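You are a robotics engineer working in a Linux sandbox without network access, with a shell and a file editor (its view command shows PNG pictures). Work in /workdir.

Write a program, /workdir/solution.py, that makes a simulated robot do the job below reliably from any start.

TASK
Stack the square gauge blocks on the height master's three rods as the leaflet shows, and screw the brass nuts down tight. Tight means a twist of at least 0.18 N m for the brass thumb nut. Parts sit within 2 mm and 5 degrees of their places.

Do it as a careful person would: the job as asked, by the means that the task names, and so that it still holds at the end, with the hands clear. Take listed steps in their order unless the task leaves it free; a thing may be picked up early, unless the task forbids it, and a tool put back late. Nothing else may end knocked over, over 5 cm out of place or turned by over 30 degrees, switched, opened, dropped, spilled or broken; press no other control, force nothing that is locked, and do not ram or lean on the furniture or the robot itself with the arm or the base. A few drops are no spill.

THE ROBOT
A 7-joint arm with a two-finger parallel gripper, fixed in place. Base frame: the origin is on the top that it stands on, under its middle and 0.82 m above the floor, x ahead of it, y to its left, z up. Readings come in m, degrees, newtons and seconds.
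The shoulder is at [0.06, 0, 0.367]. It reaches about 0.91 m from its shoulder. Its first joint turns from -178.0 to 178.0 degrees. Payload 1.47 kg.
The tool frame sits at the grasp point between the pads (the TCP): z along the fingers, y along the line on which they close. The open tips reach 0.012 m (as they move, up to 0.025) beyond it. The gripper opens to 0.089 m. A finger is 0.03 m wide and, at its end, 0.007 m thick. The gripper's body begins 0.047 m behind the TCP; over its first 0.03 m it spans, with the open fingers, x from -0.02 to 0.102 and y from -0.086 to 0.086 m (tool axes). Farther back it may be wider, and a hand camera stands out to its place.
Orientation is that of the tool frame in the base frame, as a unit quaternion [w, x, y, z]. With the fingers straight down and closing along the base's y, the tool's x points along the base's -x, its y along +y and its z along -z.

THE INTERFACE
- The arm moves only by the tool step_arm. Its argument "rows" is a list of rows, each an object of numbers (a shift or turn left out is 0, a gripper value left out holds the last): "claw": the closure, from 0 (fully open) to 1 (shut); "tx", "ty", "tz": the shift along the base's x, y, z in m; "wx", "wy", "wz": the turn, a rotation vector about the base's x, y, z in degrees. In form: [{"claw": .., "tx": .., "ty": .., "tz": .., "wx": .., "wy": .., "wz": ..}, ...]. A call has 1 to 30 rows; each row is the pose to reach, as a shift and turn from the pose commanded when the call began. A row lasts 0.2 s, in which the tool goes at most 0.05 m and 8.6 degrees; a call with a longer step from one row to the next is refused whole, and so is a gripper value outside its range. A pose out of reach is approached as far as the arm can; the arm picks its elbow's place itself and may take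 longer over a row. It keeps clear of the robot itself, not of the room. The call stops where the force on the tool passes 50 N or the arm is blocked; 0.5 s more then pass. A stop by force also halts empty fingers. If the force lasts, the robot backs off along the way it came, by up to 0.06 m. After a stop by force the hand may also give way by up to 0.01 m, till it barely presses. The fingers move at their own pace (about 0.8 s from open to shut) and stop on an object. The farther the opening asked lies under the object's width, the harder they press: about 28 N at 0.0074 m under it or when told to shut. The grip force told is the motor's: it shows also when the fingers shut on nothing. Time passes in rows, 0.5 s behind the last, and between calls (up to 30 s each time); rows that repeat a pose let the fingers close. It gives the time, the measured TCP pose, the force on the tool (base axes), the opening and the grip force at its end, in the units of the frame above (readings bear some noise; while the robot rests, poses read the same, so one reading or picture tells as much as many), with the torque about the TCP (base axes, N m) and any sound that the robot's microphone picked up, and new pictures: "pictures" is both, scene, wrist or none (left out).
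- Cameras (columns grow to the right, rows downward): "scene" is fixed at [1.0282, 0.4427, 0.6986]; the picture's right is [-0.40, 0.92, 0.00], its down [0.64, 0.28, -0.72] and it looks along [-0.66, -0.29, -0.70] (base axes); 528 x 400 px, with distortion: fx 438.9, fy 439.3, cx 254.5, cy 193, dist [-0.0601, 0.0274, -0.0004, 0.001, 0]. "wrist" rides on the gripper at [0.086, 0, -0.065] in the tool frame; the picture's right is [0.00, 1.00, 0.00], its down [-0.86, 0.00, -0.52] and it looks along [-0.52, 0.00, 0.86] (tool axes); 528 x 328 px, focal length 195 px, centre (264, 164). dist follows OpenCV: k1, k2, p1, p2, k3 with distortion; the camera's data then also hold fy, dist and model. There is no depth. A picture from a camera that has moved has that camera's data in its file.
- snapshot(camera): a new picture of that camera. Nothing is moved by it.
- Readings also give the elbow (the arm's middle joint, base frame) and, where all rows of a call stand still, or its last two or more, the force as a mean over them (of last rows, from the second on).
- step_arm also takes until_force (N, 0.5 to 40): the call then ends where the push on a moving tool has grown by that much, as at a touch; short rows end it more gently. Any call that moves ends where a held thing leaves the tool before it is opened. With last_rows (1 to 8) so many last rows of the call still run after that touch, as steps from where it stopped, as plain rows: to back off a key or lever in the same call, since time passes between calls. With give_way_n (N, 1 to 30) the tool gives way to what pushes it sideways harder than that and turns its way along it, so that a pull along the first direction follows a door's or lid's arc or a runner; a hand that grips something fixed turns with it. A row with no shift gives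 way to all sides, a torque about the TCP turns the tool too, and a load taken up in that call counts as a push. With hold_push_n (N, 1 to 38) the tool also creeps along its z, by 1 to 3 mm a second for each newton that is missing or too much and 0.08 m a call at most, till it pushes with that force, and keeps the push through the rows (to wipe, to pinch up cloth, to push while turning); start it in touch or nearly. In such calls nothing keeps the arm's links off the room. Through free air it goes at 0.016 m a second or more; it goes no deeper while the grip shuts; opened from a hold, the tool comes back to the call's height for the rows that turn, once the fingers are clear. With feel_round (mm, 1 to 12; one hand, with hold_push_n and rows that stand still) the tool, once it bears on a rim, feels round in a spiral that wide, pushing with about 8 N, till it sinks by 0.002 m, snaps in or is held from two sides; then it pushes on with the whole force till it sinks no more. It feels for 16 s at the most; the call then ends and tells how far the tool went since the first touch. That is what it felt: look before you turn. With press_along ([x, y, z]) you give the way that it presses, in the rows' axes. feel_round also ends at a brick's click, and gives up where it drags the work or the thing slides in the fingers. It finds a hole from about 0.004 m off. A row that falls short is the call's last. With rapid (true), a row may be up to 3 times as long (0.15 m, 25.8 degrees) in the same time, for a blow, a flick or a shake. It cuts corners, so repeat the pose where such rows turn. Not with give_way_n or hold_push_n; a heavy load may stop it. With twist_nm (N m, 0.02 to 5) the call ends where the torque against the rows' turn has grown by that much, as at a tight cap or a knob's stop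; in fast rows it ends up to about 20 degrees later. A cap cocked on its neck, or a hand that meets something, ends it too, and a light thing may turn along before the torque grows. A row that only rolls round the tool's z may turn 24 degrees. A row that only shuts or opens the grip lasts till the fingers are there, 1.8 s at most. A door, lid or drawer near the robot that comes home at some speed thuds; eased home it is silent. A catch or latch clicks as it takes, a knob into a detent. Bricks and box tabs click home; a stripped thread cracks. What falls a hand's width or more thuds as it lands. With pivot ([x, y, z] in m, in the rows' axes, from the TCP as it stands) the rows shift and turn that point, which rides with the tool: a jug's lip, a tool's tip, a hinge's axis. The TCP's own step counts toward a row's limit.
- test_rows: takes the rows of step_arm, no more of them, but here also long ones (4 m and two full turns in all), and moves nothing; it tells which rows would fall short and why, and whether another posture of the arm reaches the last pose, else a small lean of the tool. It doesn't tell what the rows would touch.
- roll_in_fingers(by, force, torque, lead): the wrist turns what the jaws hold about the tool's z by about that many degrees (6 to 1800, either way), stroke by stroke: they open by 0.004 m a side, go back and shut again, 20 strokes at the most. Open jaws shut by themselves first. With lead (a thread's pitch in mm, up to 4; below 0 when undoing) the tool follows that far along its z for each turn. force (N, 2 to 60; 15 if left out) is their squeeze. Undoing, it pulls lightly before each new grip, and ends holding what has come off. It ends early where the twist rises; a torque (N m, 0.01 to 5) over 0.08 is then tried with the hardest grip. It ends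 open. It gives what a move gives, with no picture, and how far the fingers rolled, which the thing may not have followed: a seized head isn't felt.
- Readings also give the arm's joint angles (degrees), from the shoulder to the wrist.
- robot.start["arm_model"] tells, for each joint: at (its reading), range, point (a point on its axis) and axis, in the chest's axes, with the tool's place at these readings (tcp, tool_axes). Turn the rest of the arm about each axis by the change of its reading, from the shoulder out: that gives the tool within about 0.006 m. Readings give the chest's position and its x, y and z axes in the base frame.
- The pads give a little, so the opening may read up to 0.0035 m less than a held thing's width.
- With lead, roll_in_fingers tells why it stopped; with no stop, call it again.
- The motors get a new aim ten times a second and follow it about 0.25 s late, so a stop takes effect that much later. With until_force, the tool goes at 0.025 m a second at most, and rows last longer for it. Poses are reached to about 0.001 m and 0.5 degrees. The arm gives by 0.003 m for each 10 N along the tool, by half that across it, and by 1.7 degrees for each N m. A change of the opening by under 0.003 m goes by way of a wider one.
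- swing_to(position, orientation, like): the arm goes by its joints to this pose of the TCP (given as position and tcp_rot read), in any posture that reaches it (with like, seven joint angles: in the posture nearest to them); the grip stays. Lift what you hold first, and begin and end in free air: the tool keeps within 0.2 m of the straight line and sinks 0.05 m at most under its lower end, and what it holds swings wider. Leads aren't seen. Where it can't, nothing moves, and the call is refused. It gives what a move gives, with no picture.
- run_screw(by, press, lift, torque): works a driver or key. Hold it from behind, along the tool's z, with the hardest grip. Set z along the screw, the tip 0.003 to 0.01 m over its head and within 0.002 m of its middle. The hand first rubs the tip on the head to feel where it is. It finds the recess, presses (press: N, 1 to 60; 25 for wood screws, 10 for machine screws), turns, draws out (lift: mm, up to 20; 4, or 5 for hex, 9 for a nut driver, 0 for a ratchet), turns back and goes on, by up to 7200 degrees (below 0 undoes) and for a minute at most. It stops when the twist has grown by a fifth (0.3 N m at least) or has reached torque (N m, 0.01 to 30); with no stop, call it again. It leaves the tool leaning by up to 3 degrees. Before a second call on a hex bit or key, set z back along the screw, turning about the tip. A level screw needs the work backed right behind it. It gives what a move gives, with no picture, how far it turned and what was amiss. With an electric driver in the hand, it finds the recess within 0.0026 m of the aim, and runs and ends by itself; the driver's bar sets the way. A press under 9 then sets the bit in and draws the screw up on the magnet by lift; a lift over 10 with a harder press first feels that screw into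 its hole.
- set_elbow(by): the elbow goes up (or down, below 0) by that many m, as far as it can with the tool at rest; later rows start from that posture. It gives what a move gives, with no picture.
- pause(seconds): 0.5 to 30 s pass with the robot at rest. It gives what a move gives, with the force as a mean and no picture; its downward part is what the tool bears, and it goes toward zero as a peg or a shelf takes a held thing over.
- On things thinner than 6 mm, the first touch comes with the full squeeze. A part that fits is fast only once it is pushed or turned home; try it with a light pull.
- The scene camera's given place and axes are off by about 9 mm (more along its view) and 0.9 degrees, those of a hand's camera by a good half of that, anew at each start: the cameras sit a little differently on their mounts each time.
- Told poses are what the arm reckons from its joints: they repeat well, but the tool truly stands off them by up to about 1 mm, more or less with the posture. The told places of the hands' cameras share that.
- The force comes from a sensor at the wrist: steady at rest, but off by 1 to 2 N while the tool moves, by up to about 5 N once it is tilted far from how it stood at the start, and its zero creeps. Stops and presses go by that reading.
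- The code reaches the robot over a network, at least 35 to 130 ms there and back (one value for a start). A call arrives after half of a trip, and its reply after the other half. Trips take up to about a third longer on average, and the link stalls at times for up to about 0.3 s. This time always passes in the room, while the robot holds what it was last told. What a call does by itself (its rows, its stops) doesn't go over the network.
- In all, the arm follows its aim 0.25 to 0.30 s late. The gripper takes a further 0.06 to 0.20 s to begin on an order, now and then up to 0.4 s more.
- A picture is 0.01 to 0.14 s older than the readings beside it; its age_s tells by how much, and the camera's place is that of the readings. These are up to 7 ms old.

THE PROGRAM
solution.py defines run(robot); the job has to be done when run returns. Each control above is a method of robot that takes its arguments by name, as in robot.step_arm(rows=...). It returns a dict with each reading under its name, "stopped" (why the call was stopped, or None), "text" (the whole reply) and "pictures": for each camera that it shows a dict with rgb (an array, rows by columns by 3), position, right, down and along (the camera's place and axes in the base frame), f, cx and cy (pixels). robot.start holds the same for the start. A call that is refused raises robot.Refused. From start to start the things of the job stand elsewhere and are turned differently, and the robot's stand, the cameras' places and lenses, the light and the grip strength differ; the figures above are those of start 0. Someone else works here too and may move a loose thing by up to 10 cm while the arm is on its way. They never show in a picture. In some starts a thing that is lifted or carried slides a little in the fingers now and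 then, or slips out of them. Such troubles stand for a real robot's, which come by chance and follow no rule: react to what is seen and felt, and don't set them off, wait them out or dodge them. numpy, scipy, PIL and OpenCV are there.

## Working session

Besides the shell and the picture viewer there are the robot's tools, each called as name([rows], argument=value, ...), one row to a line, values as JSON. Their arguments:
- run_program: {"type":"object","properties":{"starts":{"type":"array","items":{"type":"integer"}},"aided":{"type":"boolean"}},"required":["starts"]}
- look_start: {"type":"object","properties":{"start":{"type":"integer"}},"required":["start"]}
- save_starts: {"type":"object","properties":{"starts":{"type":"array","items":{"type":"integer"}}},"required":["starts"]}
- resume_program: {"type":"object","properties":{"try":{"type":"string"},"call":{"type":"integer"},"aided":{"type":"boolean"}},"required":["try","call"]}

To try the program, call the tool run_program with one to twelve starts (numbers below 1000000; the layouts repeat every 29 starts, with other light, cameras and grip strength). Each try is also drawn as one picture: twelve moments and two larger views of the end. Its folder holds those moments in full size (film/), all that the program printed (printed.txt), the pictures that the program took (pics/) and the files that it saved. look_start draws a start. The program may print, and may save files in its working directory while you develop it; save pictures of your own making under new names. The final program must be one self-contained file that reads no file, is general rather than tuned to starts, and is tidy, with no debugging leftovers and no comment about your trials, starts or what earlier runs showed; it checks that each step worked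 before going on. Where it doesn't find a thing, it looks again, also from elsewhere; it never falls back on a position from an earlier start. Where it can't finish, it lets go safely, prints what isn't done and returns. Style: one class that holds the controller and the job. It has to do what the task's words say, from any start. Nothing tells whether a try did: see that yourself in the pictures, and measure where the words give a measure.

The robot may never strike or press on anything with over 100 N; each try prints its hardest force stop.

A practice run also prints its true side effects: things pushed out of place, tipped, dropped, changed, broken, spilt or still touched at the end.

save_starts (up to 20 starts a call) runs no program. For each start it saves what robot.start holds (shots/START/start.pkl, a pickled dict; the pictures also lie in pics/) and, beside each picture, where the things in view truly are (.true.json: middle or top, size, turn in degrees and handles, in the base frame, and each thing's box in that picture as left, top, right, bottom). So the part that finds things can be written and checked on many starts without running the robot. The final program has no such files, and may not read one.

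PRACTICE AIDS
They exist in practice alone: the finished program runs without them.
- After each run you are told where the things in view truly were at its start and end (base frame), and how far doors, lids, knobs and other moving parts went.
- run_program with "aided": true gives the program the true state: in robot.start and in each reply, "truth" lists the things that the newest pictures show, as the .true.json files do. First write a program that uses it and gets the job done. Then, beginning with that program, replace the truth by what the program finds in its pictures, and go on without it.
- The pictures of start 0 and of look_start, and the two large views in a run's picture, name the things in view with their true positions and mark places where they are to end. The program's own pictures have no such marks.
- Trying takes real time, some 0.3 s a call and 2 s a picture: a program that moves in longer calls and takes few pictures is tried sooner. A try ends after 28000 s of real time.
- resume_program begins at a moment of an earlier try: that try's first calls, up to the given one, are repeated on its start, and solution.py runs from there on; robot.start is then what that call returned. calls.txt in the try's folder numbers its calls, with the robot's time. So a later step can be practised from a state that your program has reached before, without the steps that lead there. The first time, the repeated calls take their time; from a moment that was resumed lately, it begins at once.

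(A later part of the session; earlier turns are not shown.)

```bash
cd /workdir; sed -n 1,480p dev/sol.py
```

```text
"""Stack the gauge blocks on the height master's rods and screw the thumb nuts down tight.

Lengths are in m and angles in degrees. A pose is a 4 x 4 matrix in the robot's base frame.
"""
import warnings
from functools import cache
from itertools import product
from types import SimpleNamespace as Record

import cv2
import numpy as np
from numpy.linalg import inv, norm
from scipy.ndimage import maximum_filter
from scipy.optimize import least_squares, linear_sum_assignment
from scipy.spatial import Delaunay, cKDTree
from scipy.spatial.transform import Rotation

# The kit. The leaflet's steps give each material in turn, with its heights from the short rod to the tall one.
STEPS = [("steel", (0.020, 0.030, 0.050)), ("ceramic", (0.015, 0.025, 0.035)),
         ("carbide", (0.010, 0.015, 0.020)), ("brass", (0.014, 0.014, 0.014))]
LOOKS = {"steel": (0.82, 0.0), "ceramic": (1.15, 0.0), "carbide": (0.43, 0.0), "brass": (0.65, 0.6)}  # tone, yellowness
BLOCK_WIDTH, NUT_WIDTH = 0.024, 0.026
BASE_SIZE = np.array([0.21, 0.072, 0.023])
RODS = [(-0.068, 0.080), (0.0, 0.105), (0.068, 0.140)]  # place along the base, height of the top
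ROD_WIDTH, PITCH = 0.006, 0.001
THREAD_LEAD_IN = 0.0055  # how far a nut slips over its rod before the thread takes
TIGHT = 0.18
LEAFLET_SIZE, LEAFLET_LEAN = np.array([0.42, 0.004, 0.305]), 30
PRINTED_NUTS = [(-0.116, 0.130), (-0.064, 0.095), (-0.025, 0.102), (0.015, 0.116),
                (0.082, 0.069), (0.127, 0.069), (0.171, 0.069)]  # along and up the leaflet from the middle of its foot

# The hand. Its body is a set of boxes in the tool frame; a finger's boxes are given as half width,
# thickness outward from the pad, and extent along z from the fingertip.
BODY = [((-0.026, 0.026), (-0.054, 0.054), (-0.090, -0.047)), ((-0.040, 0.040), (-0.054, 0.054), (-0.160, -0.090)),
        ((-0.048, 0.048), (-0.048, 0.048), (-0.260, -0.160)), ((-0.059, -0.026), (-0.020, 0.020), (-0.125, -0.080)),
        ((0.036, 0.090), (-0.007, 0.007), (-0.128, -0.086)), ((0.070, 0.113), (-0.016, 0.016), (-0.100, -0.058))]
FINGER = [(0.0155, 0.007, -0.045, 0.0), (0.0155, 0.014, -0.050, -0.008), (0.015, 0.025, -0.072, -0.036),
          (0.012, 0.037, -0.080, -0.049), (0.007, 0.050, -0.095, -0.062)]
PAD_HALF, PAD_LENGTH, TIP = 0.0155, 0.037, 0.025
OPEN, AJAR = 0.0888, 0.036
SIDE_STIFFNESS = 2000.0

UP = np.array([0.0, 0.0, 1.0])
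CORNERS = np.array(list(product((-1, 1), repeat=3)))


def frame(at=(0, 0, 0), yaw=0.0, pitch=0.0, roll=0.0):
    pose = np.eye(4)
    pose[:3, :3] = Rotation.from_euler("ZYX", [yaw, pitch, roll], degrees=True).as_matrix()
    pose[:3, 3] = at
    return pose


def hand(at, heading, tilt):
    """Tool pose with the camera toward `heading` and the fingers leaning that way by `tilt`."""
    return frame(at, heading, -tilt, 180)


def shifted(pose, by):
    pose = pose.copy()
    pose[:3, 3] += by
    return pose


def carry(pose, points):
    return points @ pose[:3, :3].T + pose[:3, 3]


def heading_of(vector):
    return np.degrees(np.arctan2(vector[1], vector[0]))


def wrap(angle, period=360):
    return (angle + period / 2) % period - period / 2


def turn_between(start, end):
    return Rotation.from_matrix(end[:3, :3] @ start[:3, :3].T).as_rotvec(degrees=True)


def level_grid(middle, reach, step):
    side = np.arange(-reach, reach + step / 2, step)
    return np.dstack(np.meshgrid(side, side, [0.0])) + middle


def box(pose, size, margin=0.0):
    return Record(pose=pose, size=np.array(size), margin=margin)


@cache
def shell(*size):
    """Points on the surface of a box about the origin."""
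    spacing = 0.005 if max(size) < 0.25 else 0.015
    grid = np.array(list(product(*(np.linspace(-1, 1, int(np.ceil(s / spacing)) + 1) for s in size))))
    return grid[np.abs(grid).max(1) == 1] * size / 2


def hides(solid, eye, points):
    """Whether the box stands between the eye and each point."""
    start, ends = carry(inv(solid.pose), eye), carry(inv(solid.pose), points)
    hits = (np.array([-0.5, 0.5])[:, None, None] * solid.size - start) / (ends - start + 1e-12)
    return np.maximum(hits.min(0).max(1), 0) < np.minimum(hits.max(0).min(1), 1)


@cache
def hand_boxes(gap):
    """Middles and half sizes of the hand's boxes in the tool frame."""
    boxes, tip = list(BODY), np.interp(gap, [0.024, 0.04, 0.06, OPEN], [TIP, 0.0243, 0.021, 0.012])
    for (half, out, back, front), side in product(FINGER, (-1, 1)):
        boxes.append(((-half, half), sorted((side * gap / 2, side * (gap / 2 + out))), (tip + back, tip + front)))
    return np.mean(boxes, axis=2), np.ptp(boxes, axis=2) / 2


@cache
def grips(length, height, is_round):
    """Ways to hold a part between two upright faces, best first: cost, and tool pose about the part's middle."""
    across = 0.004 if is_round else length / 2
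    face = np.array([(x, 0, z) for x in np.arange(0.0005 - across, across, 0.001)
                     for z in np.arange(-0.001 if is_round else 0.0005 - height / 2, height / 2, 0.001)])
    found = []
    for tilt, x, z in product((0, 12, 24, 35, 45, 55), np.arange(-0.0365, 0.012, 0.0035),
                              np.arange(0.003 - height / 2, height / 2, 0.003)):
        tool = hand((x, 0, z), 0, tilt) @ frame((PAD_HALF, 0, -TIP))
        local = carry(inv(tool), face)
        covered = face[(np.abs(local[:, 0]) < PAD_HALF) & (local[:, 2] < TIP) & (local[:, 2] > TIP - PAD_LENGTH)]
        area = len(covered) * (3 if is_round else 1)
        if area >= 45 and local[:, 2].min() > -0.012:
            off_middle = covered[:, 0].mean() / across
            found.append((0.5 * (tilt / 30) ** 2 + 100 / min(area, 400) + 3 * off_middle ** 2
                          + 20 * abs(x + PAD_HALF), tool))
    return sorted(found, key=lambda entry: entry[0])


def camera_pose(picture):
    pose = frame(picture["position"])
    pose[:3, :3] = np.transpose([picture["right"], picture["down"], picture["along"]])
    return pose


def read(image, pixels):
    """The image's values at these pixels, NaN outside it."""
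    places = np.clip(pixels, -1e4, 1e4).astype(np.float32).reshape(-1, 2)
    rows = np.resize(places, (len(places) // 1000 + 1, 1000, 2))
    values = cv2.remap(image, rows, None, cv2.INTER_LINEAR, borderValue=(np.nan,) * 4)
    return values.reshape(-1, *image.shape[2:])[:len(places)].reshape(pixels.shape[:-1] + image.shape[2:])


class HeightMasterJob:
    def __init__(self, robot):
        self.robot = robot
        model, chest = robot.start["arm_model"], np.array(robot.start["chest position"])
        self.arm = Record(at=np.array(model["at"]), limits=np.transpose(model["range"]), points=model["point"] + chest,
                          axes=model["axis"] / norm(model["axis"], axis=1, keepdims=True),
                          tool=frame(model["tcp"] + chest))
        self.arm.tool[:3, :3] = Rotation.from_matrix(np.transpose(model["tool_axes"])).as_matrix()
        self.bias = np.zeros(3)  # takes the told tool positions to where the hand camera's data put the tool
        self.note(robot.start)
        self.claw = 0.0
        self.mount = inv(self.tool) @ camera_pose(robot.start["pictures"]["wrist"])
        self.lens = np.eye(4)  # the hand camera's true pose in the frame of its told one
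        self.base = self.leaflet = self.held = self.table = None
        self.unreachable = []
        self.rod_shifts = np.zeros((len(RODS), 3))
        self.parts, stacks = [], [BASE_SIZE[2]] * len(RODS)
        for kind, heights in STEPS:
            width = NUT_WIDTH if kind == "brass" else BLOCK_WIDTH
            for rod, height in enumerate(heights):
                self.parts.append(Record(kind=kind, is_nut=kind == "brass", size=np.array([width, width, height]),
                                         bore=height / 2 - (0.0003 if kind == "brass" else 0.0012),
                                         rod=rod, seat=stacks[rod], pose=None, last_seen=None, margin=0.001,
                                         on_rod=False, done=False))
                stacks[rod] += height
        self.map_room()

    # ----------------------------------------------------------------- the job

    def run(self):
        try:
            self.survey()
            for part in self.parts:
                self.assemble(part)
                if part.is_nut:
                    self.screw_down(part)
                part.done = True
        except (RuntimeError, self.robot.Refused) as trouble:
            print("Stopped:", trouble)
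            print("Not done:", ", ".join(self.name(part) for part in self.parts if not part.done))
        self.withdraw()

    @staticmethod
    def name(part):
        what = "brass nut" if part.is_nut else f"{part.size[2] * 1000:.0f} mm {part.kind} block"
        return f"{what} for rod {part.rod + 1}"

    def assemble(self, part):
        """Bring a part onto its rod, by way of a free place on the table if no one grip serves both ends."""
        for _ in range(10):
            if part.pose is None:
                self.search(part)
            direct = self.plan_onto_rod(part)
            plan = direct or self.plan_onto_table(part)
            if plan is None:
                raise RuntimeError(f"there is no way to take hold of the {self.name(part)}")
            if not self.pick_up(part, plan.pick):
                continue
            if direct and self.put_on_rod(part, plan.place):
                return
            if self.held:
                self.put_down(plan.pick if direct else plan.place)
        raise RuntimeError(f"the {self.name(part)} would not go on")

    def withdraw(self):
        self.set_gap(AJAR)
        self.nudge(UP * np.clip(0.25 - self.tool[2, 3], 0, 0.15), until_force=10)

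    # ----------------------------------------------------------------- handling

    def rod_pose(self, rod, height):
        return shifted(self.base @ frame((RODS[rod][0], 0, height)), self.rod_shifts[rod])

    def pick_up(self, part, access):
        self.set_gap(AJAR)
        if not self.approach(access):
            return False
        planned = part.pose
        if not self.look_again(part):
            return False
        if abs(turn_between(planned, part.pose)[2]) > 8 or norm((part.pose - planned)[:3, 3]) > 0.004:
            return False
        grasp = part.pose @ inv(planned) @ access.pose
        self.glide(shifted(grasp, access.way_out))
        if not self.glide(grasp, until_force=6) or norm((self.tool - grasp)[:3, 3]) > 0.003:
            self.nudge(access.way_out)
            self.lose(part)
            return False
        self.set_gap(0)
        if abs(self.gap - part.size[0]) > 0.002:
            self.set_gap(max(AJAR, self.gap + 0.008))
            self.nudge(access.way_out)
            self.lose(part)
            return False
        offset = carry(inv(self.tool), part.pose[:3, 3]) * (1, 0, 1)
        self.held = Record(part=part, pose=inv(access.grip))
        self.held.pose[:3, 3] = offset
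        self.held.pose = self.held.pose @ frame(self.held_hole(0.004) / 2)
        self.lose(part)
        self.nudge(access.way_out, pace=0.02)
        return self.held is not None

    def lose(self, part):
        """Forget where a part lies."""
        part.last_seen, part.pose = part.pose[:3, 3], None
        self.map_room()

    def held_pose(self):
        return self.tool @ self.held.pose

    def held_bottom(self):
        return self.held_pose()[2, 3] - self.held.part.size[2] / 2

    def let_go(self, pose):
        part, self.held = self.held.part, None
        part.pose = pose
        self.set_gap(AJAR)
        self.map_room()

    def put_down(self, access):
        """Set the held part down on the table."""
        if not self.approach(access):
            return
        self.glide(access.pose, until_force=4)
        if self.held and not self.stopped:
            self.nudge(-0.004 * UP, until_force=4)
        if self.held:
            pose = self.held_pose()
            self.let_go(frame((*pose[:2, 3], self.held.part.size[2] / 2), heading_of(pose[:3, 1])))
        self.nudge(access.way_out)

    def put_on_rod(self, part, access):
        if not self.approach(access):
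            return False
        self.allow_for_slide()
        top = RODS[part.rod][1]
        above = access.pose @ inv(access.grip)
        above[:3, 3] = self.rod_pose(part.rod, top + 0.006 + part.size[2] / 2)[:3, 3]
        above = above @ inv(self.held.pose)
        if self.start_on_rod(above, top):
            if not part.is_nut:
                self.slide_down(part.seat)
            if self.held:
                miss = (self.held_pose() - self.rod_pose(part.rod, 0))[:3, 3] * (1, 1, 0)
                self.rod_shifts += np.outer(np.where(np.arange(len(RODS)) == part.rod, 0.6, 0.3), miss)
                part.on_rod = True
                self.let_go(frame(self.held_pose()[:3, 3], heading_of(self.base[:3, 0])))
        self.nudge(UP * (above[2, 3] + 0.014 - self.tool[2, 3]))
        return part.on_rod

    def start_on_rod(self, above, top):
        """Come down from `above`, and then from places in rings about it, till the held part slips over the rod."""
        spots = [np.zeros(3)] + [carry(frame(yaw=yaw), np.array([0.0012 * ring, 0, 0]))
                                 for ring in (1, 2, 3) for yaw in range(0, 360, 60 // ring)]
        pull = np.zeros(3)
        while spots and self.held:
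            spot = spots.pop(int(np.argmin([norm(spot - pull) for spot in spots])))
            self.glide(shifted(above, spot))
            free = self.force
            self.nudge(-0.016 * UP, pace=0.003, until_force=4)
            if self.held and self.held_bottom() < top - 0.0035:
                self.ease(free)
                return True
            pull = np.clip(pull + (self.force - free) * (1, 1, 0) / SIDE_STIFFNESS, -0.0007, 0.0007)
            self.nudge(UP * (above[2, 3] - self.tool[2, 3]), until_force=8)
        return False

    def ease(self, free):
        """Give way sideways to what the rod asks."""
        shift = (self.force - free) * (1, 1, 0) / SIDE_STIFFNESS
        if norm(shift) > 0.0004:
            self.nudge(shift)

    def slide_down(self, seat):
        """Lower the held block along its rod till it stands on the seat."""
        free = self.force
        for push in (5, 5, 5, 8, 8, 8, 12, 12):
            self.nudge(UP * (seat - 0.006 - self.held_bottom()), until_force=push)
            if not self.held or self.held_bottom() < seat + 0.002:
                return
            self.ease(free)

    def allow_for_slide(self):
        """See how far the held part has slid down between the fingers, and how far they have given sideways."""
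        seen = self.held_hole(0.008)
        eye = carry(inv(self.held.pose), (self.mount @ self.lens)[:3, 3]) - UP * self.held.part.bore
        drop = np.clip(seen[0] * eye[2] / eye[0], 0, 0.012) if seen[0] > 0.001 and eye[0] > 0.4 * eye[2] else 0
        self.held.pose = self.held.pose @ frame((0 if drop else seen[0] / 2, seen[1] * 0.7, -drop))

    def screw_down(self, nut):
        """Run the nut down in strokes of the wrist, then twist it home."""
        rod = self.rod_pose(nut.rod, nut.seat + 0.004 + TIP)[:3, 3]
        rod[:2] = nut.pose[:2, 3]
        self.map_room(without=nut)
        first, stroke = self.free_stroke(rod)
        start = hand(rod, first, 0)
        self.set_gap(AJAR)
        access = self.access(start, 0.04 * UP)
        if not (access and self.approach(access) and self.glide(start, until_force=6)):
            raise RuntimeError(f"the hand cannot get at the {self.name(nut)}")
        needed = 360 * (RODS[nut.rod][1] - THREAD_LEAD_IN - nut.seat) / PITCH
        turned = 0.0
        while turned < needed + 1080:
            turned += self.twist(start, stroke, 24, 0.08)
            if self.stopped and turned > needed - 540:
                break
        else:
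            raise RuntimeError(f"the {self.name(nut)} does not come down on its stack")
        bore = False
        for _ in range(3):
            self.twist(start, 100, 4, TIGHT + 0.02)
            bore = bore or self.stopped
        self.twist(start, 100, 4, 0.4)
        self.set_gap(AJAR)
        self.nudge(0.05 * UP)
        nut.pose = self.rod_pose(nut.rod, nut.seat + nut.size[2] / 2)
        self.map_room()
        if not bore:
            print(f"The fingers slid on the {self.name(nut)} before it was felt to be tight.")

    def free_stroke(self, at):
        """The heading to start from and the longest clockwise turn about `at` that keeps the hand clear."""
        headings = self.bearing(at) + np.arange(130, -131, -10)
        clear = [self.clearance(hand(at, heading, 0), AJAR) > 0.002 for heading in headings]
        runs = [(j - i, -i) for i in range(len(clear)) for j in range(i, len(clear)) if all(clear[i:j + 1])]
        length, first = max(runs, default=(0, 0))
        if length < 4:
            raise RuntimeError("there is no room to turn the nut")
        return headings[-first], 10 * length

    def twist(self, start, angle, pace, torque):
        """Grip the nut anew at the pose `start` and turn it clockwise; gives how far the hand went."""
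        def behind():
            return -wrap(heading_of(self.tool[:3, 0]) - heading_of(start[:3, 0]) + 150) + 150

        self.set_gap(AJAR)
        self.nudge(turn=behind() * UP, turn_pace=24)
        self.glide(start)
        self.set_gap(0)
        if abs(self.gap - NUT_WIDTH) > 0.002:
            raise RuntimeError("the nut is not between the fingers")
        self.nudge(-UP * PITCH * angle / 360, -angle * UP, turn_pace=pace, twist_nm=torque)
        return behind()

    # ----------------------------------------------------------------- planning

    def solids(self):
        """Everything known to stand in the room, as boxes."""
        solids = [box(frame((0.002, 0.04, 0.08)), (0.29, 0.36, 0.042), 0.004),
                  box(frame((*self.arm.points[0, :2], 0.27)), (0.11, 0.11, 0.34), 0.012)]
        if self.leaflet is not None:
            board = self.leaflet @ frame(roll=-LEAFLET_LEAN) @ frame(UP * LEAFLET_SIZE[2] / 2)
            solids.append(box(board, LEAFLET_SIZE, 0.007))
        if self.base is not None:
            solids.append(box(self.base @ frame(UP * BASE_SIZE[2] / 2), BASE_SIZE))
            solids += [box(self.rod_pose(rod, top / 2), (ROD_WIDTH, ROD_WIDTH, top), 0.001)
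                       for rod, (_, top) in enumerate(RODS)]
        return solids + [part for part in self.parts if part.pose is not None]

    def map_room(self, without=None):
        """Renew the points that the hand keeps clear of, and the height below which the room is unknown."""
        self.cloud = np.vstack([np.insert(carry(solid.pose, shell(*solid.size)), 3, solid.margin, axis=1)
                                for solid in self.solids() if solid is not without])
        self.floor = 0.27 if self.leaflet is None else 0.05 if self.table is None else 0.0

    def clearance(self, pose, gap, load=None):
        """The least distance from the hand, and from what it carries, to anything in the room."""
        middles, halves = hand_boxes(round(gap, 3))
        least = (carry(pose, middles)[:, 2] - halves @ np.abs(pose[2, :3])).min() - self.floor
        local = carry(inv(pose), self.cloud[:, :3])
        near = (np.abs(local - (0.027, 0, -0.095)) < (0.125, 0.13, 0.2)).all(1)
        local, margins = local[near], self.cloud[near, 3]
        apart = norm(np.maximum(np.abs(local[:, None] - middles) - halves, 0), axis=2).min(1)
        if load:
            outside = np.maximum(np.abs(carry(inv(load.pose), local)) - load.part.size / 2, 0)
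            apart = np.minimum(apart, norm(outside, axis=1))
        return (apart - margins).min(initial=min(least, 0.03))

    def access(self, pose, way_out, grip=None, load=None):
        """How the arm gets to `pose` along a straight line, and how awkward that is; None if it cannot."""
        hover = shifted(pose, way_out)
        if any(norm((hover - other)[:3, 3]) < 0.03 and norm(turn_between(hover, other)) < 8
               for other in self.unreachable):
            return None
        joints = self.posture(hover)
        deep = None if joints is None else self.posture(pose, joints)
        if deep is None or np.abs(deep - joints).max() > 50:
            return None
        room = []
        for share in np.linspace(0, 1, int(norm(way_out) / 0.012) + 2):
            room.append(self.clearance(shifted(pose, share * way_out), AJAR, load if share else None))
            if room[-1] < 0.002:
                return None
        strain = (max(abs(deep[2]), abs(deep[4]) / 2) / 60) ** 2 + max(abs(joints[6]) - 140, 0) / 100 \
            + max(deep[3] - 160, 50 - deep[3], 0) / 20
        return Record(pose=pose, way_out=way_out, grip=grip, joints=joints,
                      cost=strain + 2 * np.mean(np.clip(1 - np.array(room) / 0.012, 0, 1) ** 2))

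    def sides(self, pose, part):
        """The upright part's frames between whose y faces the fingers may close."""
        return [pose @ frame(yaw=yaw) for yaw in range(0, 360, 30 if part.is_nut else 90)]

    def plan(self, part, goals, lift):
        """The best grip that takes a part from where it lies to one of `goals`, coming down by `lift`."""
        self.map_room(without=part)
        best = None
        for cost, grip in grips(part.size[0], part.size[2], part.is_nut):
            if best and cost + 0.3 > best.cost:
                break
            load = Record(part=part, pose=inv(grip))
            picks = [self.access(side @ grip, -0.07 * (side @ grip)[:3, 2], grip, load)
                     for side in self.sides(part.pose, part)]
            if not any(picks):
                continue
            places = [self.access(goal @ grip, lift * UP, grip) for goal in goals]
            for pick, place in product(filter(None, picks), filter(None, places)):
                total = cost + pick.cost + place.cost + np.abs(pick.joints - place.joints).max() / 1000
                if best is None or total < best.cost:
                    best = Record(cost=total, pick=pick, place=place)
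        self.map_room()
        return best

    def plan_onto_rod(self, part):
        top = RODS[part.rod][1]
        rest = top - THREAD_LEAD_IN if part.is_nut else part.seat
        return self.plan(part, self.sides(self.rod_pose(part.rod, rest + part.size[2] / 2), part), top + 0.03 - rest)

    def plan_onto_table(self, part):
        return None

    # ----------------------------------------------------------------- seeing

    def survey(self):
```

```bash
cd /workdir; sed -n 480,971p dev/sol.py
```

```text
    def survey(self):
        """Find the base, the leaflet and the parts, and learn how the hand camera really sits."""
        self.nudge(UP * max(0.35 - self.tool[2, 3], 0))
        views = self.find_base()
        bearing = self.bearing(self.base[:3, 3])
        for swing, reach, heading, tilt in ((22, 0.45, 90, 31), (10, 0.58, 30, 31), (20, 0.3, -60, 15)):
            views += self.look(self.polar(bearing + swing, reach), bearing + heading, tilt, 0.42)
        self.align_on_base(views)
        self.find_leaflet(views)
        views += self.look_round_base()
        self.fit_mount(views)
        for gate in (0.02, 0.01, 0.005, 0.003):
            self.adjust(self.find_holes(views, gate)[:10], calibrate=True)
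        self.fit_base(views)
        self.find_leaflet(views)
        self.take_stock(views, calibrate=True)
        self.fit_base(views)
        known = [part.pose[:3, 3] for part in self.parts if part.pose is not None]
        self.table = Delaunay(np.vstack([carry(self.base, CORNERS * BASE_SIZE / 2), *known])[:, :2])
        self.map_room()

    def fit_mount(self, views):
        """Split the offset of the camera's told place from the tool's into what turns with the hand and the rest."""
        offsets = np.linalg.lstsq(np.vstack([np.c_[view.tool[:3, :3], np.eye(3)] for view in views]),
                                  np.ravel([(view.told - view.tool @ self.mount)[:3, 3] for view in views]), 0.1)[0]
        self.mount, self.bias = shifted(self.mount, offsets[:3]), offsets[3:]

    def polar(self, bearing, reach):
        return carry(frame(self.arm.points[0] * (1, 1, 0), bearing), np.array([reach, 0, 0.02]))

    def look_round_base(self):
        middle = carry(self.base, BASE_SIZE[2] * UP)
        return [view for heading, tilt, distance in ((-145, 10, 0.25), (-85, 0, 0.24), (-30, 12, 0.27),
                                                     (30, 0, 0.24), (85, 12, 0.27), (145, 5, 0.25))
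                for view in self.look(middle, self.bearing(middle) + heading, tilt, distance)]

    def viewpoint(self, target, heading, tilt, distance):
        """A reachable tool pose, and its joints, from which the camera faces `target`; None if there is none."""
        for extra in (0, 0.03, 0.06, 0.1, 0.15):
            camera = hand(target, heading, tilt) @ self.mount
            camera[:3, 3] = target - camera[:3, 2] * (distance + extra)
            pose = camera @ inv(self.mount)
            if self.clearance(pose, OPEN) >= 0.028:
                joints = self.posture(pose)
                if joints is not None and joints[3] < 168:
                    return pose, joints
        return None

    def look(self, target, heading, tilt, distance):
        """Go and look at `target`; gives a list that holds the view, or none if the arm cannot get there."""
        self.set_gap(OPEN)
        viewpoint = self.viewpoint(target, heading, tilt, distance)
        return [self.snap()] if viewpoint and self.travel(*viewpoint) else []

    def snap(self):
        picture = self.robot.snapshot(camera="wrist")["pictures"]["wrist"]
        view = Record(told=camera_pose(picture), tool=shifted(self.tool, -self.bias),
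                      focal=picture["f"], rgb=picture["rgb"].astype(np.float32),
                      centre=np.array([picture["cx"], picture["cy"]]) - 0.5, dots=None)
        view.grey = cv2.GaussianBlur(view.rgb.mean(2), (5, 5), 0.6)
        view.fingers = np.zeros_like(view.grey)
        for middle, half in zip(*hand_boxes(round(self.gap, 3))):
            corners = middle + CORNERS * (half + 0.003)
            if corners[:, 2].max() > -0.05:
                corners[:, 2] = np.maximum(corners[:, 2], -0.06)
                outline = cv2.convexHull(self.pixels(view, carry(self.tool, corners)).astype(np.int32))
                cv2.fillConvexPoly(view.fingers, outline, np.nan)
        return view

    def eye(self, view):
        return carry(view.told, self.lens[:3, 3])

    def pixels(self, view, points):
        local = carry(inv(view.told @ self.lens), points)
        return local[..., :2] / np.maximum(local[..., 2:], 1e-3) * view.focal + view.centre

    def at_height(self, view, pixels, height):
        """Where the lines of sight through these pixels reach that height."""
        camera = view.told @ self.lens
        rays = np.insert((pixels - view.centre) / view.focal, 2, 1, axis=-1) @ camera[:3, :3].T
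        return camera[:3, 3] + rays * (height - camera[2, 3]) / rays[..., 2:]

    def sample(self, view, image, points):
        """The image's values at these points of the room, NaN where they are out of view."""
        return read(image + view.fingers, self.pixels(view, points))

    def in_sight(self, view, points):
        """Whether the view shows level faces at these points, steeply enough and with nothing large before them."""
        eye = self.eye(view)
        shown = np.isfinite(self.sample(view, view.grey, points))
        shown &= eye[2] - points[:, 2] > 0.57 * norm(eye - points, axis=1)
        for solid in self.solids():
            if solid.size.max() > 0.2:
                shown &= ~hides(box(solid.pose, solid.size + (0.016, 0.016, 0.004)), eye, points)
        return shown

    def find_base(self):
        """Look down from high up, first where the scene camera points, till a dark bar of the base's size shows."""
        scene = camera_pose(self.robot.start["pictures"]["scene"])
        aim = self.bearing(scene[:3, 3] - scene[:3, 2] * scene[2, 3] / scene[2, 2])
        for swing in (0, -50, 50, -100, 100):
            middle = self.polar(aim + swing, 0.43)
            views = [view for heading in (-90, 0, 90) for view in self.look(middle, aim + swing + heading, 25, 0.42)]
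            score, pose = self.match_base(views, middle, 0.3, range(0, 180, 4)) if views else (0, None)
            if score > 0.5:
                self.base = pose
                return views
        raise RuntimeError("the height master's base is not to be seen")

    def match_base(self, views, middle, reach, yaws):
        """How well, and at which pose, a dark bar with a light surround fits the views."""
        step, rim = 0.003, 44
        grid = level_grid((*middle[:2], BASE_SIZE[2]), reach + rim * step, step)
        plan = np.nanmedian([np.log(self.sample(view, view.grey, grid) / np.percentile(view.grey, 80) + 0.05)
                             for view in views], axis=0)
        plan = cv2.morphologyEx(np.nan_to_num(plan, nan=-0.7).astype(np.float32), cv2.MORPH_OPEN, np.ones((6, 6)))
        half, inner, found = BASE_SIZE[:2] / 2, np.s_[rim:-rim, rim:-rim], []
        for yaw in yaws:
            local = carry(frame(yaw=-yaw), level_grid((0, 0, 0), rim * step, step))[..., :2]
            within = np.abs(local) < half - 0.002
            zones = [within.all(2)] + [(np.abs(side * local[..., axis] - half[axis] - 0.01) < 0.008)
                                       & within[..., 1 - axis] for axis, side in product((0, 1), (-1, 1))]
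            inside, *around = (cv2.filter2D(plan, -1, zone / zone.sum())[inner] for zone in zones)
            score = (np.min(around, axis=0) + np.mean(around, axis=0)) / 2 - inside
            found.append((score.max(), yaw, *grid[inner].reshape(-1, 3)[score.argmax(), :2]))
        score, yaw, x, y = max(found)
        return score, frame((x, y, 0), yaw)

    def align_on_base(self, views):
        """Take out most of the camera's mounting error, so that the views agree on where the base is."""
        ends = np.array([(-0.08, 0, BASE_SIZE[2]), (0.08, 0, BASE_SIZE[2])])
        marks = [Record(at=at, seen=[]) for at in carry(self.base, ends)]
        yaws = heading_of(self.base[:3, 0]) + np.arange(-5, 6)
        for view in views:
            score, pose = self.match_base([view], self.base[:3, 3], 0.04, yaws)
            for mark, at in zip(marks, carry(pose, ends)):
                if score > 0.5:
                    mark.seen.append((view, self.pixels(view, at)))
        self.adjust(marks, calibrate=True, noise=1.5)
        self.base = self.match_base(views, self.base[:3, 3], 0.04, yaws)[1]

    def fit_outline(self, views, solid, stages, dark=False):
        """Shift and turn a box till the rim of its top lies on edges in the views; gives strength and pose."""
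        pose, half = solid.pose, solid.size / 2
        normals = np.array([(1, 0, 0), (-1, 0, 0), (0, 1, 0), (0, -1, 0)])
        rim = (normals[:, None] + np.linspace(-0.8, 0.8, 16 if dark else 7)[:, None] * np.cross(normals, UP)[:, None]
               + UP) * half
        probes = rim[:, :, None] + np.array([-0.0011, 0.0011, 0.006, 0.011][:4 if dark else 2])[:, None] \
            * normals[:, None, None]
        for shift, turn in stages:
            shifts = np.linspace(-shift, shift, 9 if shift else 1)
            poses = [pose @ frame(yaw=yaw) for yaw in np.linspace(-turn, turn, 9 if shift else 31)]
            poses = np.array([shifted(turned, pose[:3, :2] @ by) for turned in poses for by in product(shifts, shifts)])
            points = np.einsum("pij,snkj->psnki", poses[:, :3, :3], probes) + poses[:, None, None, None, :3, 3]
            score, total = np.zeros(len(poses)), 1e-9
            for view in views:
                eye = carry(inv(pose), self.eye(view)) - half * UP
                values = self.sample(view, view.grey, points)
                rise = values[..., 1] - values[..., 0]
                use = np.isfinite(values).all((0, 3))
                if dark:
                    use &= (normals @ eye < np.abs(normals) @ half - 0.1 * eye[2])[:, None]
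                    rise = np.where(values[..., 2:].min(3) > values[..., 0] + rise / 2, np.maximum(rise, 0), 0)
                else:
                    rise = np.abs(np.nanmean(rise, axis=2, keepdims=True))
                weight = use / norm(eye) ** 2
                score += np.nansum(weight * np.sqrt(rise), axis=(1, 2))
                total += weight.sum()
            pose = poses[score.argmax()]
        return score.max() / total, pose

    def fit_base(self, views):
        """Fit the base to its outline, with its x axis toward the tall rod: the lettering then runs along -y."""
        yaws = heading_of(self.base[:3, 0]) + np.arange(-4, 5)
        rough = self.match_base(views, self.base[:3, 3], 0.02, yaws)[1]
        lift = frame(UP * (BASE_SIZE[2] / 2 - 0.001))
        stages = ((0.008, 3), (0.003, 1.2), (0.0012, 0.5), (0.0004, 0.16))
        strength, pose = self.fit_outline(views, box(rough @ lift, BASE_SIZE), stages, dark=True)
        self.base = pose @ inv(lift)
        strip = np.array(list(product(np.arange(-0.09, 0.09, 0.001), np.arange(0.016, 0.031, 0.001), BASE_SIZE[2:])))
        right, left = (np.nanmedian([np.nanstd(self.sample(view, view.grey, carry(self.base, strip * (1, side, 1))))
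                                     for view in views]) for side in (-1, 1))
        if left > right:
            self.base = self.base @ frame(yaw=180)
        self.map_room()
        return strength

    def find_leaflet(self, views):
        """Place the leaning leaflet by the brass nuts that are printed on it."""
        step, lean = 0.005, frame(roll=-LEAFLET_LEAN)
        grid = level_grid(self.base[:3, 3], 0.65, step)
        spots = carry(lean, np.insert(PRINTED_NUTS, 1, 0, axis=1))
        tints = [np.minimum(view.rgb[..., 0], 1.3 * view.rgb[..., 1]) - view.rgb[..., 2] for view in views]
        tints = [cv2.GaussianBlur(np.clip(tint - 20, 0, 50), (0, 0), 1.5) for tint in tints]
        layers = [np.sqrt(np.nan_to_num(np.nanmedian([self.sample(view, tint, grid + spot * UP)
                                                      for view, tint in zip(views, tints)], axis=0))) for spot in spots]
        found = []
        for yaw in range(360):
            score = np.mean([cv2.warpAffine(layer, np.array([[1, 0, -x], [0, 1, -y]]), layer.shape)
                             for layer, (x, y, _) in zip(layers, carry(frame(yaw=yaw), spots) / step)], axis=0)
            found.append((score.max(), yaw, *grid.reshape(-1, 3)[score.argmax(), :2]))
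        score, yaw, x, y = max(found)
        if score < 3.5:
            raise RuntimeError("the leaflet is not to be seen")
        self.leaflet = frame((x, y, 0), yaw)
        self.map_room()

    def dark_dots(self, view, middle, reach):
        """Hole-sized dark dots on the level plane about `middle`: their pixels and how marked they are."""
        grid = level_grid(middle, reach + 0.012, 0.001)
        plan = read(view.grey, self.pixels(view, grid)) + 10
        soft = np.exp(cv2.GaussianBlur(np.log(plan), (7, 7), 1.3))
        ring = np.min([np.roll(soft, by, (0, 1)) for by in
                       ((8, 0), (-8, 0), (0, 8), (0, -8), (6, 6), (6, -6), (-6, 6), (-6, -6))], axis=0)
        depth = np.nan_to_num(np.log(ring / soft))
        peaks = np.argwhere(((depth > 0.06) & (depth == maximum_filter(depth, 11)))[8:-8, 8:-8]) + 8
        dots = np.zeros((len(peaks), 3))
        for dot, (row, col) in zip(dots, peaks):
            near = np.s_[row - 6:row + 7, col - 6:col + 7]
            weight = np.nan_to_num(np.maximum(0.6 * ring[row, col] + 0.4 * soft[row, col] - plan[near], 0)) + 1e-9
            dot[:] = np.average(grid[near].reshape(-1, 3), axis=0, weights=weight.ravel())
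        return self.pixels(view, dots), depth[tuple(peaks.T)]

    def find_holes(self, views, gate):
        """Places at the heights of the parts' tops on which dark dots of several views agree, surest first."""
        for view in views:
            if view.dots is None:
                eye = self.eye(view)
                view.dots, view.marked = self.dark_dots(view, (*eye[:2], 0.022), min(1.4 * eye[2], 0.45))
        views = [view for view in views if len(view.dots)]
        seeds = [np.zeros((0, 3))]
        for view, height in product(views, np.arange(0.009, 0.052, max(0.0025, gate / 2))):
            points = self.at_height(view, view.dots, height)
            seeds.append(points[self.in_sight(view, points)])
        seeds = np.vstack(seeds)
        support, chances, nearest = np.zeros(len(seeds)), np.ones(len(seeds)), []
        for view in views:
            coarseness = norm(seeds - self.eye(view), axis=1) / view.focal
            miss, index = cKDTree(view.dots).query(self.pixels(view, seeds))
            miss *= coarseness / (gate + coarseness / 2)
            weight = self.in_sight(view, seeds) * np.minimum(0.0013 / coarseness, 1)
            support += weight * np.maximum(1 - miss ** 2, 0) * np.minimum(view.marked[index] / 0.2, 1)
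            chances += weight
            nearest.append(np.where((miss < 1) & (weight > 0), index, -1))
        score, nearest, holes = support / chances, np.transpose(nearest), []
        while score.max(initial=0) > 0.25:
            best = score.argmax()
            seen = [(view, view.dots[index]) for view, index in zip(views, nearest[best]) if index >= 0]
            if len(seen) > 1:
                holes.append(Record(at=seeds[best], score=score[best], seen=seen))
            score[((nearest == nearest[best]) & (nearest >= 0)).sum(1) > 0.4 * (nearest >= 0).sum(1)] = 0
            score[norm(seeds[:, :2] - seeds[best, :2], axis=1) < 0.02] = 0
        return holes

    def adjust(self, marks, calibrate=False, noise=0.4):
        """Move the marks, and the camera on its mount if asked, till the marks fall where they were seen."""
        spread = np.array([0.004, 0.004, 0.008, 0.5, 0.5, 0.5])
        sightings = {}
        for index, mark in enumerate(marks):
            for view, pixel in mark.seen:
                sightings.setdefault(id(view), []).append((view, index, pixel))
        groups = [(group[0][0], [entry[1] for entry in group], np.array([entry[2] for entry in group]))
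                  for group in sightings.values()]

        def misfit(values):
            if calibrate:
                self.lens = frame(values[:3] * spread[:3], *values[3:6] * spread[3:])
            points = values[6:].reshape(-1, 3) / 1000
            return np.concatenate([values[:6] * noise] + [(self.pixels(view, points[indices]) - pixels).ravel()
                                                          for view, indices, pixels in groups])

        lens = np.r_[self.lens[:3, 3], Rotation.from_matrix(self.lens[:3, :3]).as_euler("ZYX", degrees=True)]
        values = np.r_[lens / spread, np.ravel([mark.at for mark in marks]) * 1000]
        values = least_squares(misfit, values, loss="soft_l1", f_scale=noise, max_nfev=25).x
        misfit(values)
        for mark, at in zip(marks, values[6:].reshape(-1, 3) / 1000):
            mark.at = at

    def well_seen(self, at, views):
        """Whether these views show a place closely, and from sides far enough apart to tell its height."""
        rays = np.array([self.eye(view) - at for view in views if self.in_sight(view, at[None])[0]]).reshape(-1, 3)
        if (norm(rays, axis=1) < 0.33).sum() < 2 or len(rays) < 3:
            return False
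        slopes, weights = rays[:, :2] / rays[:, 2:], (0.2 / norm(rays, axis=1)) ** 2
        return weights @ norm(slopes - np.average(slopes, axis=0, weights=weights), axis=1) ** 2 > 0.2

    def inspect(self, at, views):
        """Add views of a place, each from a side that is still missing, till it is well seen."""
        if self.well_seen(at, views):
            return
        sides = [(self.bearing(at) + heading, tilt) for heading in range(-135, 181, 45) for tilt in (5, 31, 50)]
        sides = [(side, viewpoint[0]) for side in sides if (viewpoint := self.viewpoint(at, *side, 0.21))]
        for _ in range(min(5, len(sides))):
            rays = [self.eye(view) - at for view in views if self.in_sight(view, at[None])[0]]
            rays = np.array([ray / norm(ray) for ray in rays if norm(ray) < 0.33]).reshape(-1, 3)
            worth = [norm(rays + (pose @ self.mount)[:3, 2], axis=1).min(initial=0.6)
                     - norm(turn_between(self.tool, pose)) / 900 - 2 * (pose @ self.mount)[2, 3] for _, pose in sides]
            views += self.look(at, *sides.pop(int(np.argmax(worth)))[0], 0.21)
            if self.well_seen(at, views):
                return

    def appearance(self, hole):
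        """The tone of a top against the table round it, and its yellowness, in the views with the least glint."""
        circle = np.array([carry(frame(yaw=yaw), np.array([1.0, 0, 0])) for yaw in range(0, 360, 15)])
        looks = []
        for view, _ in hole.seen:
            red, green, blue = np.nanmedian(read(view.rgb, self.pixels(view, hole.at + 0.0085 * circle)), axis=0)
            around = np.vstack([hole.at * (1, 1, 0) + radius * circle for radius in (0.04, 0.06)])
            table = np.nanpercentile(self.sample(view, view.grey, around), 70)
            looks.append(((red + green + blue) / 3 / table, (red - blue) / (red + 1)))
        tones, yellows = np.transpose(looks)
        return np.nanpercentile(tones, 25), np.nanpercentile(yellows, 75)

    def take_stock(self, views, calibrate=False):
        """Look closely at every hole that the views hint at, and tell the parts apart by height and colour."""
        loose = [part for part in self.parts if not part.on_rod]
        for hole in self.find_holes(views, 0.003):
            known = any(part.pose is not None and norm(part.pose[:2, 3] - hole.at[:2]) < 0.005 for part in loose)
            if hole.score > 0.35 and not known:
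                self.inspect(hole.at, views)
        holes = [hole for hole in self.find_holes(views, 0.002) if hole.score > 0.4 and len(hole.seen) > 2]
        self.adjust(holes, calibrate)
        for part in loose:
            if part.pose is not None:
                same = [hole for hole in holes if norm(part.pose[:2, 3] - hole.at[:2]) < 0.005]
                holes = [hole for hole in holes if not any(hole is other for other in same)]
                if not same and self.well_seen(carry(part.pose, UP * part.size[2] / 2), views):
                    self.lose(part)
        missing = [part for part in loose if part.pose is None]
        misfit = np.zeros((len(holes), len(missing)))
        for row, hole in zip(misfit, holes):
            tone, yellow = hole.looks = self.appearance(hole)
            row[:] = [((hole.at[2] - part.size[2] / 2 - part.bore) / 0.0012) ** 2 + (np.log(tone / LOOKS[part.kind][0]) / 0.2) ** 2
                      + ((yellow - LOOKS[part.kind][1]) / 0.2) ** 2 + (1 - hole.score) * 5 for part in missing]
        for row, column in zip(*linear_sum_assignment(np.minimum(np.nan_to_num(misfit, nan=15), 15))):
            if misfit[row, column] < 15:
                hole, part = holes[row], missing[column]
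                part.pose = frame((*hole.at[:2], part.size[2] / 2))
                part.hole, part.misfit = hole, misfit[row, column]
                self.fit_yaw(part, [view for view, _ in hole.seen])
        self.map_room()

    def fit_yaw(self, part, views):
        if not part.is_nut:
            part.pose = self.fit_outline(views, part, ((0, 45), (0, 4)))[1]

    def search(self, part):
        """Look for a part with fresh eyes: round where it was last, then over the whole table."""
        middle = carry(self.base, 0.02 * UP)
        bearing, reach = self.bearing(middle), norm(middle[:2] - self.arm.points[0, :2])
        places = [] if part.last_seen is None else [np.r_[part.last_seen[:2], 0.02]]
        places += [self.polar(bearing + swing, far) for swing, far in
                   ((0, reach), (0, 0.25), (0, 0.65), (20, 0.5), (-18, 0.5), (35, 0.25), (-35, 0.25), (15, 0.7))]
        for place in places:
            views = []
            self.inspect(place, views)
            self.take_stock(views)
            if part.pose is not None:
                return
        raise RuntimeError(f"the {self.name(part)} is not to be found")

    def hole_near(self, view, expected, reach):
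        """The pixel of the most marked dark dot within `reach` of where a hole is expected, or None."""
        dots, marked = self.dark_dots(view, expected, reach)
        return dots[marked.argmax()] if marked.max(initial=0) > 0.12 else None

    def look_again(self, part):
        """Check from close by that a part still lies where it was, and renew its pose."""
        view = self.snap()
        bore = carry(part.pose, UP * part.bore)
        pixel = self.hole_near(view, bore, 0.002)
        if pixel is None:
            self.lose(part)
            return False
        part.pose = shifted(part.pose, self.at_height(view, pixel, bore[2]) - bore)
        self.fit_yaw(part, [view])
        return True

    def held_hole(self, reach):
        """How far from its reckoned place the held part's hole shows, on the plane of its top and in its frame."""
        view = self.snap()
        pose = view.told @ inv(self.mount) @ self.held.pose @ frame(UP * self.held.part.bore)
        pixel = self.hole_near(view, pose[:3, 3], reach)
        return np.zeros(3) if pixel is None else carry(inv(pose), self.at_height(view, pixel, pose[2, 3]))

    # ----------------------------------------------------------------- the arm

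    def note(self, reply):
        self.reply, self.stopped = reply, reply["stopped"]
        self.tool = frame(reply["position"] + self.bias)
        self.tool[:3, :3] = Rotation.from_quat(np.roll(reply["tcp_rot"], -1)).as_matrix()
        self.joints, self.gap = np.array(reply["joint angles"]), reply["finger_gap"]
        self.force = np.array(reply["wrist_force"])

    def moved(self, reply):
        """Take in a move's reply; gives whether the move ran through with its load."""
        self.note(reply)
        if self.held and self.gap < self.held.part.size[0] - 0.005:
            self.held.part.last_seen, self.held = self.held_pose()[:3, 3], None
            return False
        return not self.stopped

    def step(self, rows, **guards):
        return self.moved(self.robot.step_arm(rows=[dict(row, claw=self.claw) for row in rows], **guards))

    def set_gap(self, gap):
        claw = float(np.clip(1 - gap / OPEN, 0, 1))
        if claw != self.claw:
            self.claw = claw
            self.step([{}])

    def nudge(self, shift=(0, 0, 0), turn=(0, 0, 0), pace=0.04, turn_pace=8, **guards):
        """Move in a straight line by this shift and turn; gives whether the move ran through."""
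        count = int(np.ceil(max(norm(shift) / pace, norm(turn) / turn_pace, 1)))
        return self.step([dict(zip(("tx", "ty", "tz", "wx", "wy", "wz"), (np.r_[shift, turn] * row / count).tolist()))
                          for row in range(1, count + 1)], **guards)

    def glide(self, pose, **guards):
        return self.nudge((pose - self.tool)[:3, 3], turn_between(self.tool, pose), **guards)

    def approach(self, access):
        hover = shifted(access.pose, access.way_out)
        loaded = self.held is not None
        if self.travel(hover, access.joints):
            return True
        if loaded == (self.held is not None):
            self.unreachable.append(hover)
        return False

    def travel(self, pose, joints):
        """Swing to a pose, rising first and coming down last as far as it takes to stay clear."""
        for rise, drop in sorted(product((0, 0.04, 0.08, 0.13, 0.2), repeat=2), key=sum):
            up, over = shifted(self.tool, rise * UP), shifted(pose, drop * UP)
            start = self.posture(up, self.joints) if rise else self.joints
            end = self.posture(over, joints) if drop else joints
            if start is None or end is None or not self.swing_is_clear(start, end):
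                continue
            if rise and not self.glide(up):
                return False
            try:
                reply = self.robot.swing_to(position=(over[:3, 3] - self.bias).tolist(), like=end.tolist(), orientation=np.roll(
                    Rotation.from_matrix(over[:3, :3]).as_quat(), 1).tolist())
            except self.robot.Refused:
                return False
            return self.moved(reply) and (not drop or self.glide(pose)) and norm((self.tool - pose)[:3, 3]) < 0.005
        return False

    def swing_is_clear(self, start, end):
        count = int(np.clip(np.abs(end - start).max() / 3, 12, 60))
        room = [self.clearance(self.chain(joints)[0], self.gap, self.held) for joints in np.linspace(start, end, count)]
        return min(room) >= min(0.022, room[0] - 0.002, room[-1] - 0.002) and min(room) > 0.004

    def bearing(self, point):
        return heading_of(point[:2] - self.arm.points[0, :2])

    def chain(self, joints):
        """The tool's pose at these joint angles, and each joint's place and axis."""
        turns = Rotation.from_rotvec(self.arm.axes * (joints - self.arm.at)[:, None], degrees=True).as_matrix()
        pose, link, points, axes = np.eye(4), np.eye(4), [], []
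        for turn, point, axis in zip(turns, self.arm.points, self.arm.axes):
            points.append(carry(pose, point))
            axes.append(pose[:3, :3] @ axis)
            link[:3, :3], link[:3, 3] = turn, point - turn @ point
            pose = pose @ link
        return pose @ self.arm.tool, np.array(points), np.array(axes)

    def posture(self, pose, seed=None):
        """Joint angles for a tool pose, near `seed` or else with the elbow up; None if there are none."""
        if seed is None:
            bearing = self.bearing(pose[:3, 3])
            seed = [bearing, 20, 0, 110, 0, 50, wrap(bearing - heading_of(pose[:3, 1]) - 90)]
        low, high = self.arm.limits + [[6], [-6]]
        joints = np.clip(seed, low, high)
        for _ in range(25):
            tool, points, axes = self.chain(joints)
            error = np.r_[(pose - tool)[:3, 3], 0.3 * np.radians(turn_between(tool, pose))]
            if norm(error) < 3e-4:
                return joints
            jacobian = np.c_[np.cross(axes, tool[:3, 3] - points), 0.3 * axes].T
            ease = np.array([1, 1, 0.1, 1, 0.4, 1, 1])
            for _ in range(2):
                step = ease * (jacobian.T @ np.linalg.solve(jacobian * ease @ jacobian.T + 1e-4 * np.eye(6), error))
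                ease = ease * ~((joints <= low) & (step < 0) | (joints >= high) & (step > 0))
            step = np.degrees(step)
            joints = np.clip(joints + step * min(1, 20 / np.abs(step).max()), low, high)
        return None


def run(robot):
    with warnings.catch_warnings():
        warnings.simplefilter("ignore", RuntimeWarning)
        HeightMasterJob(robot).run()
```

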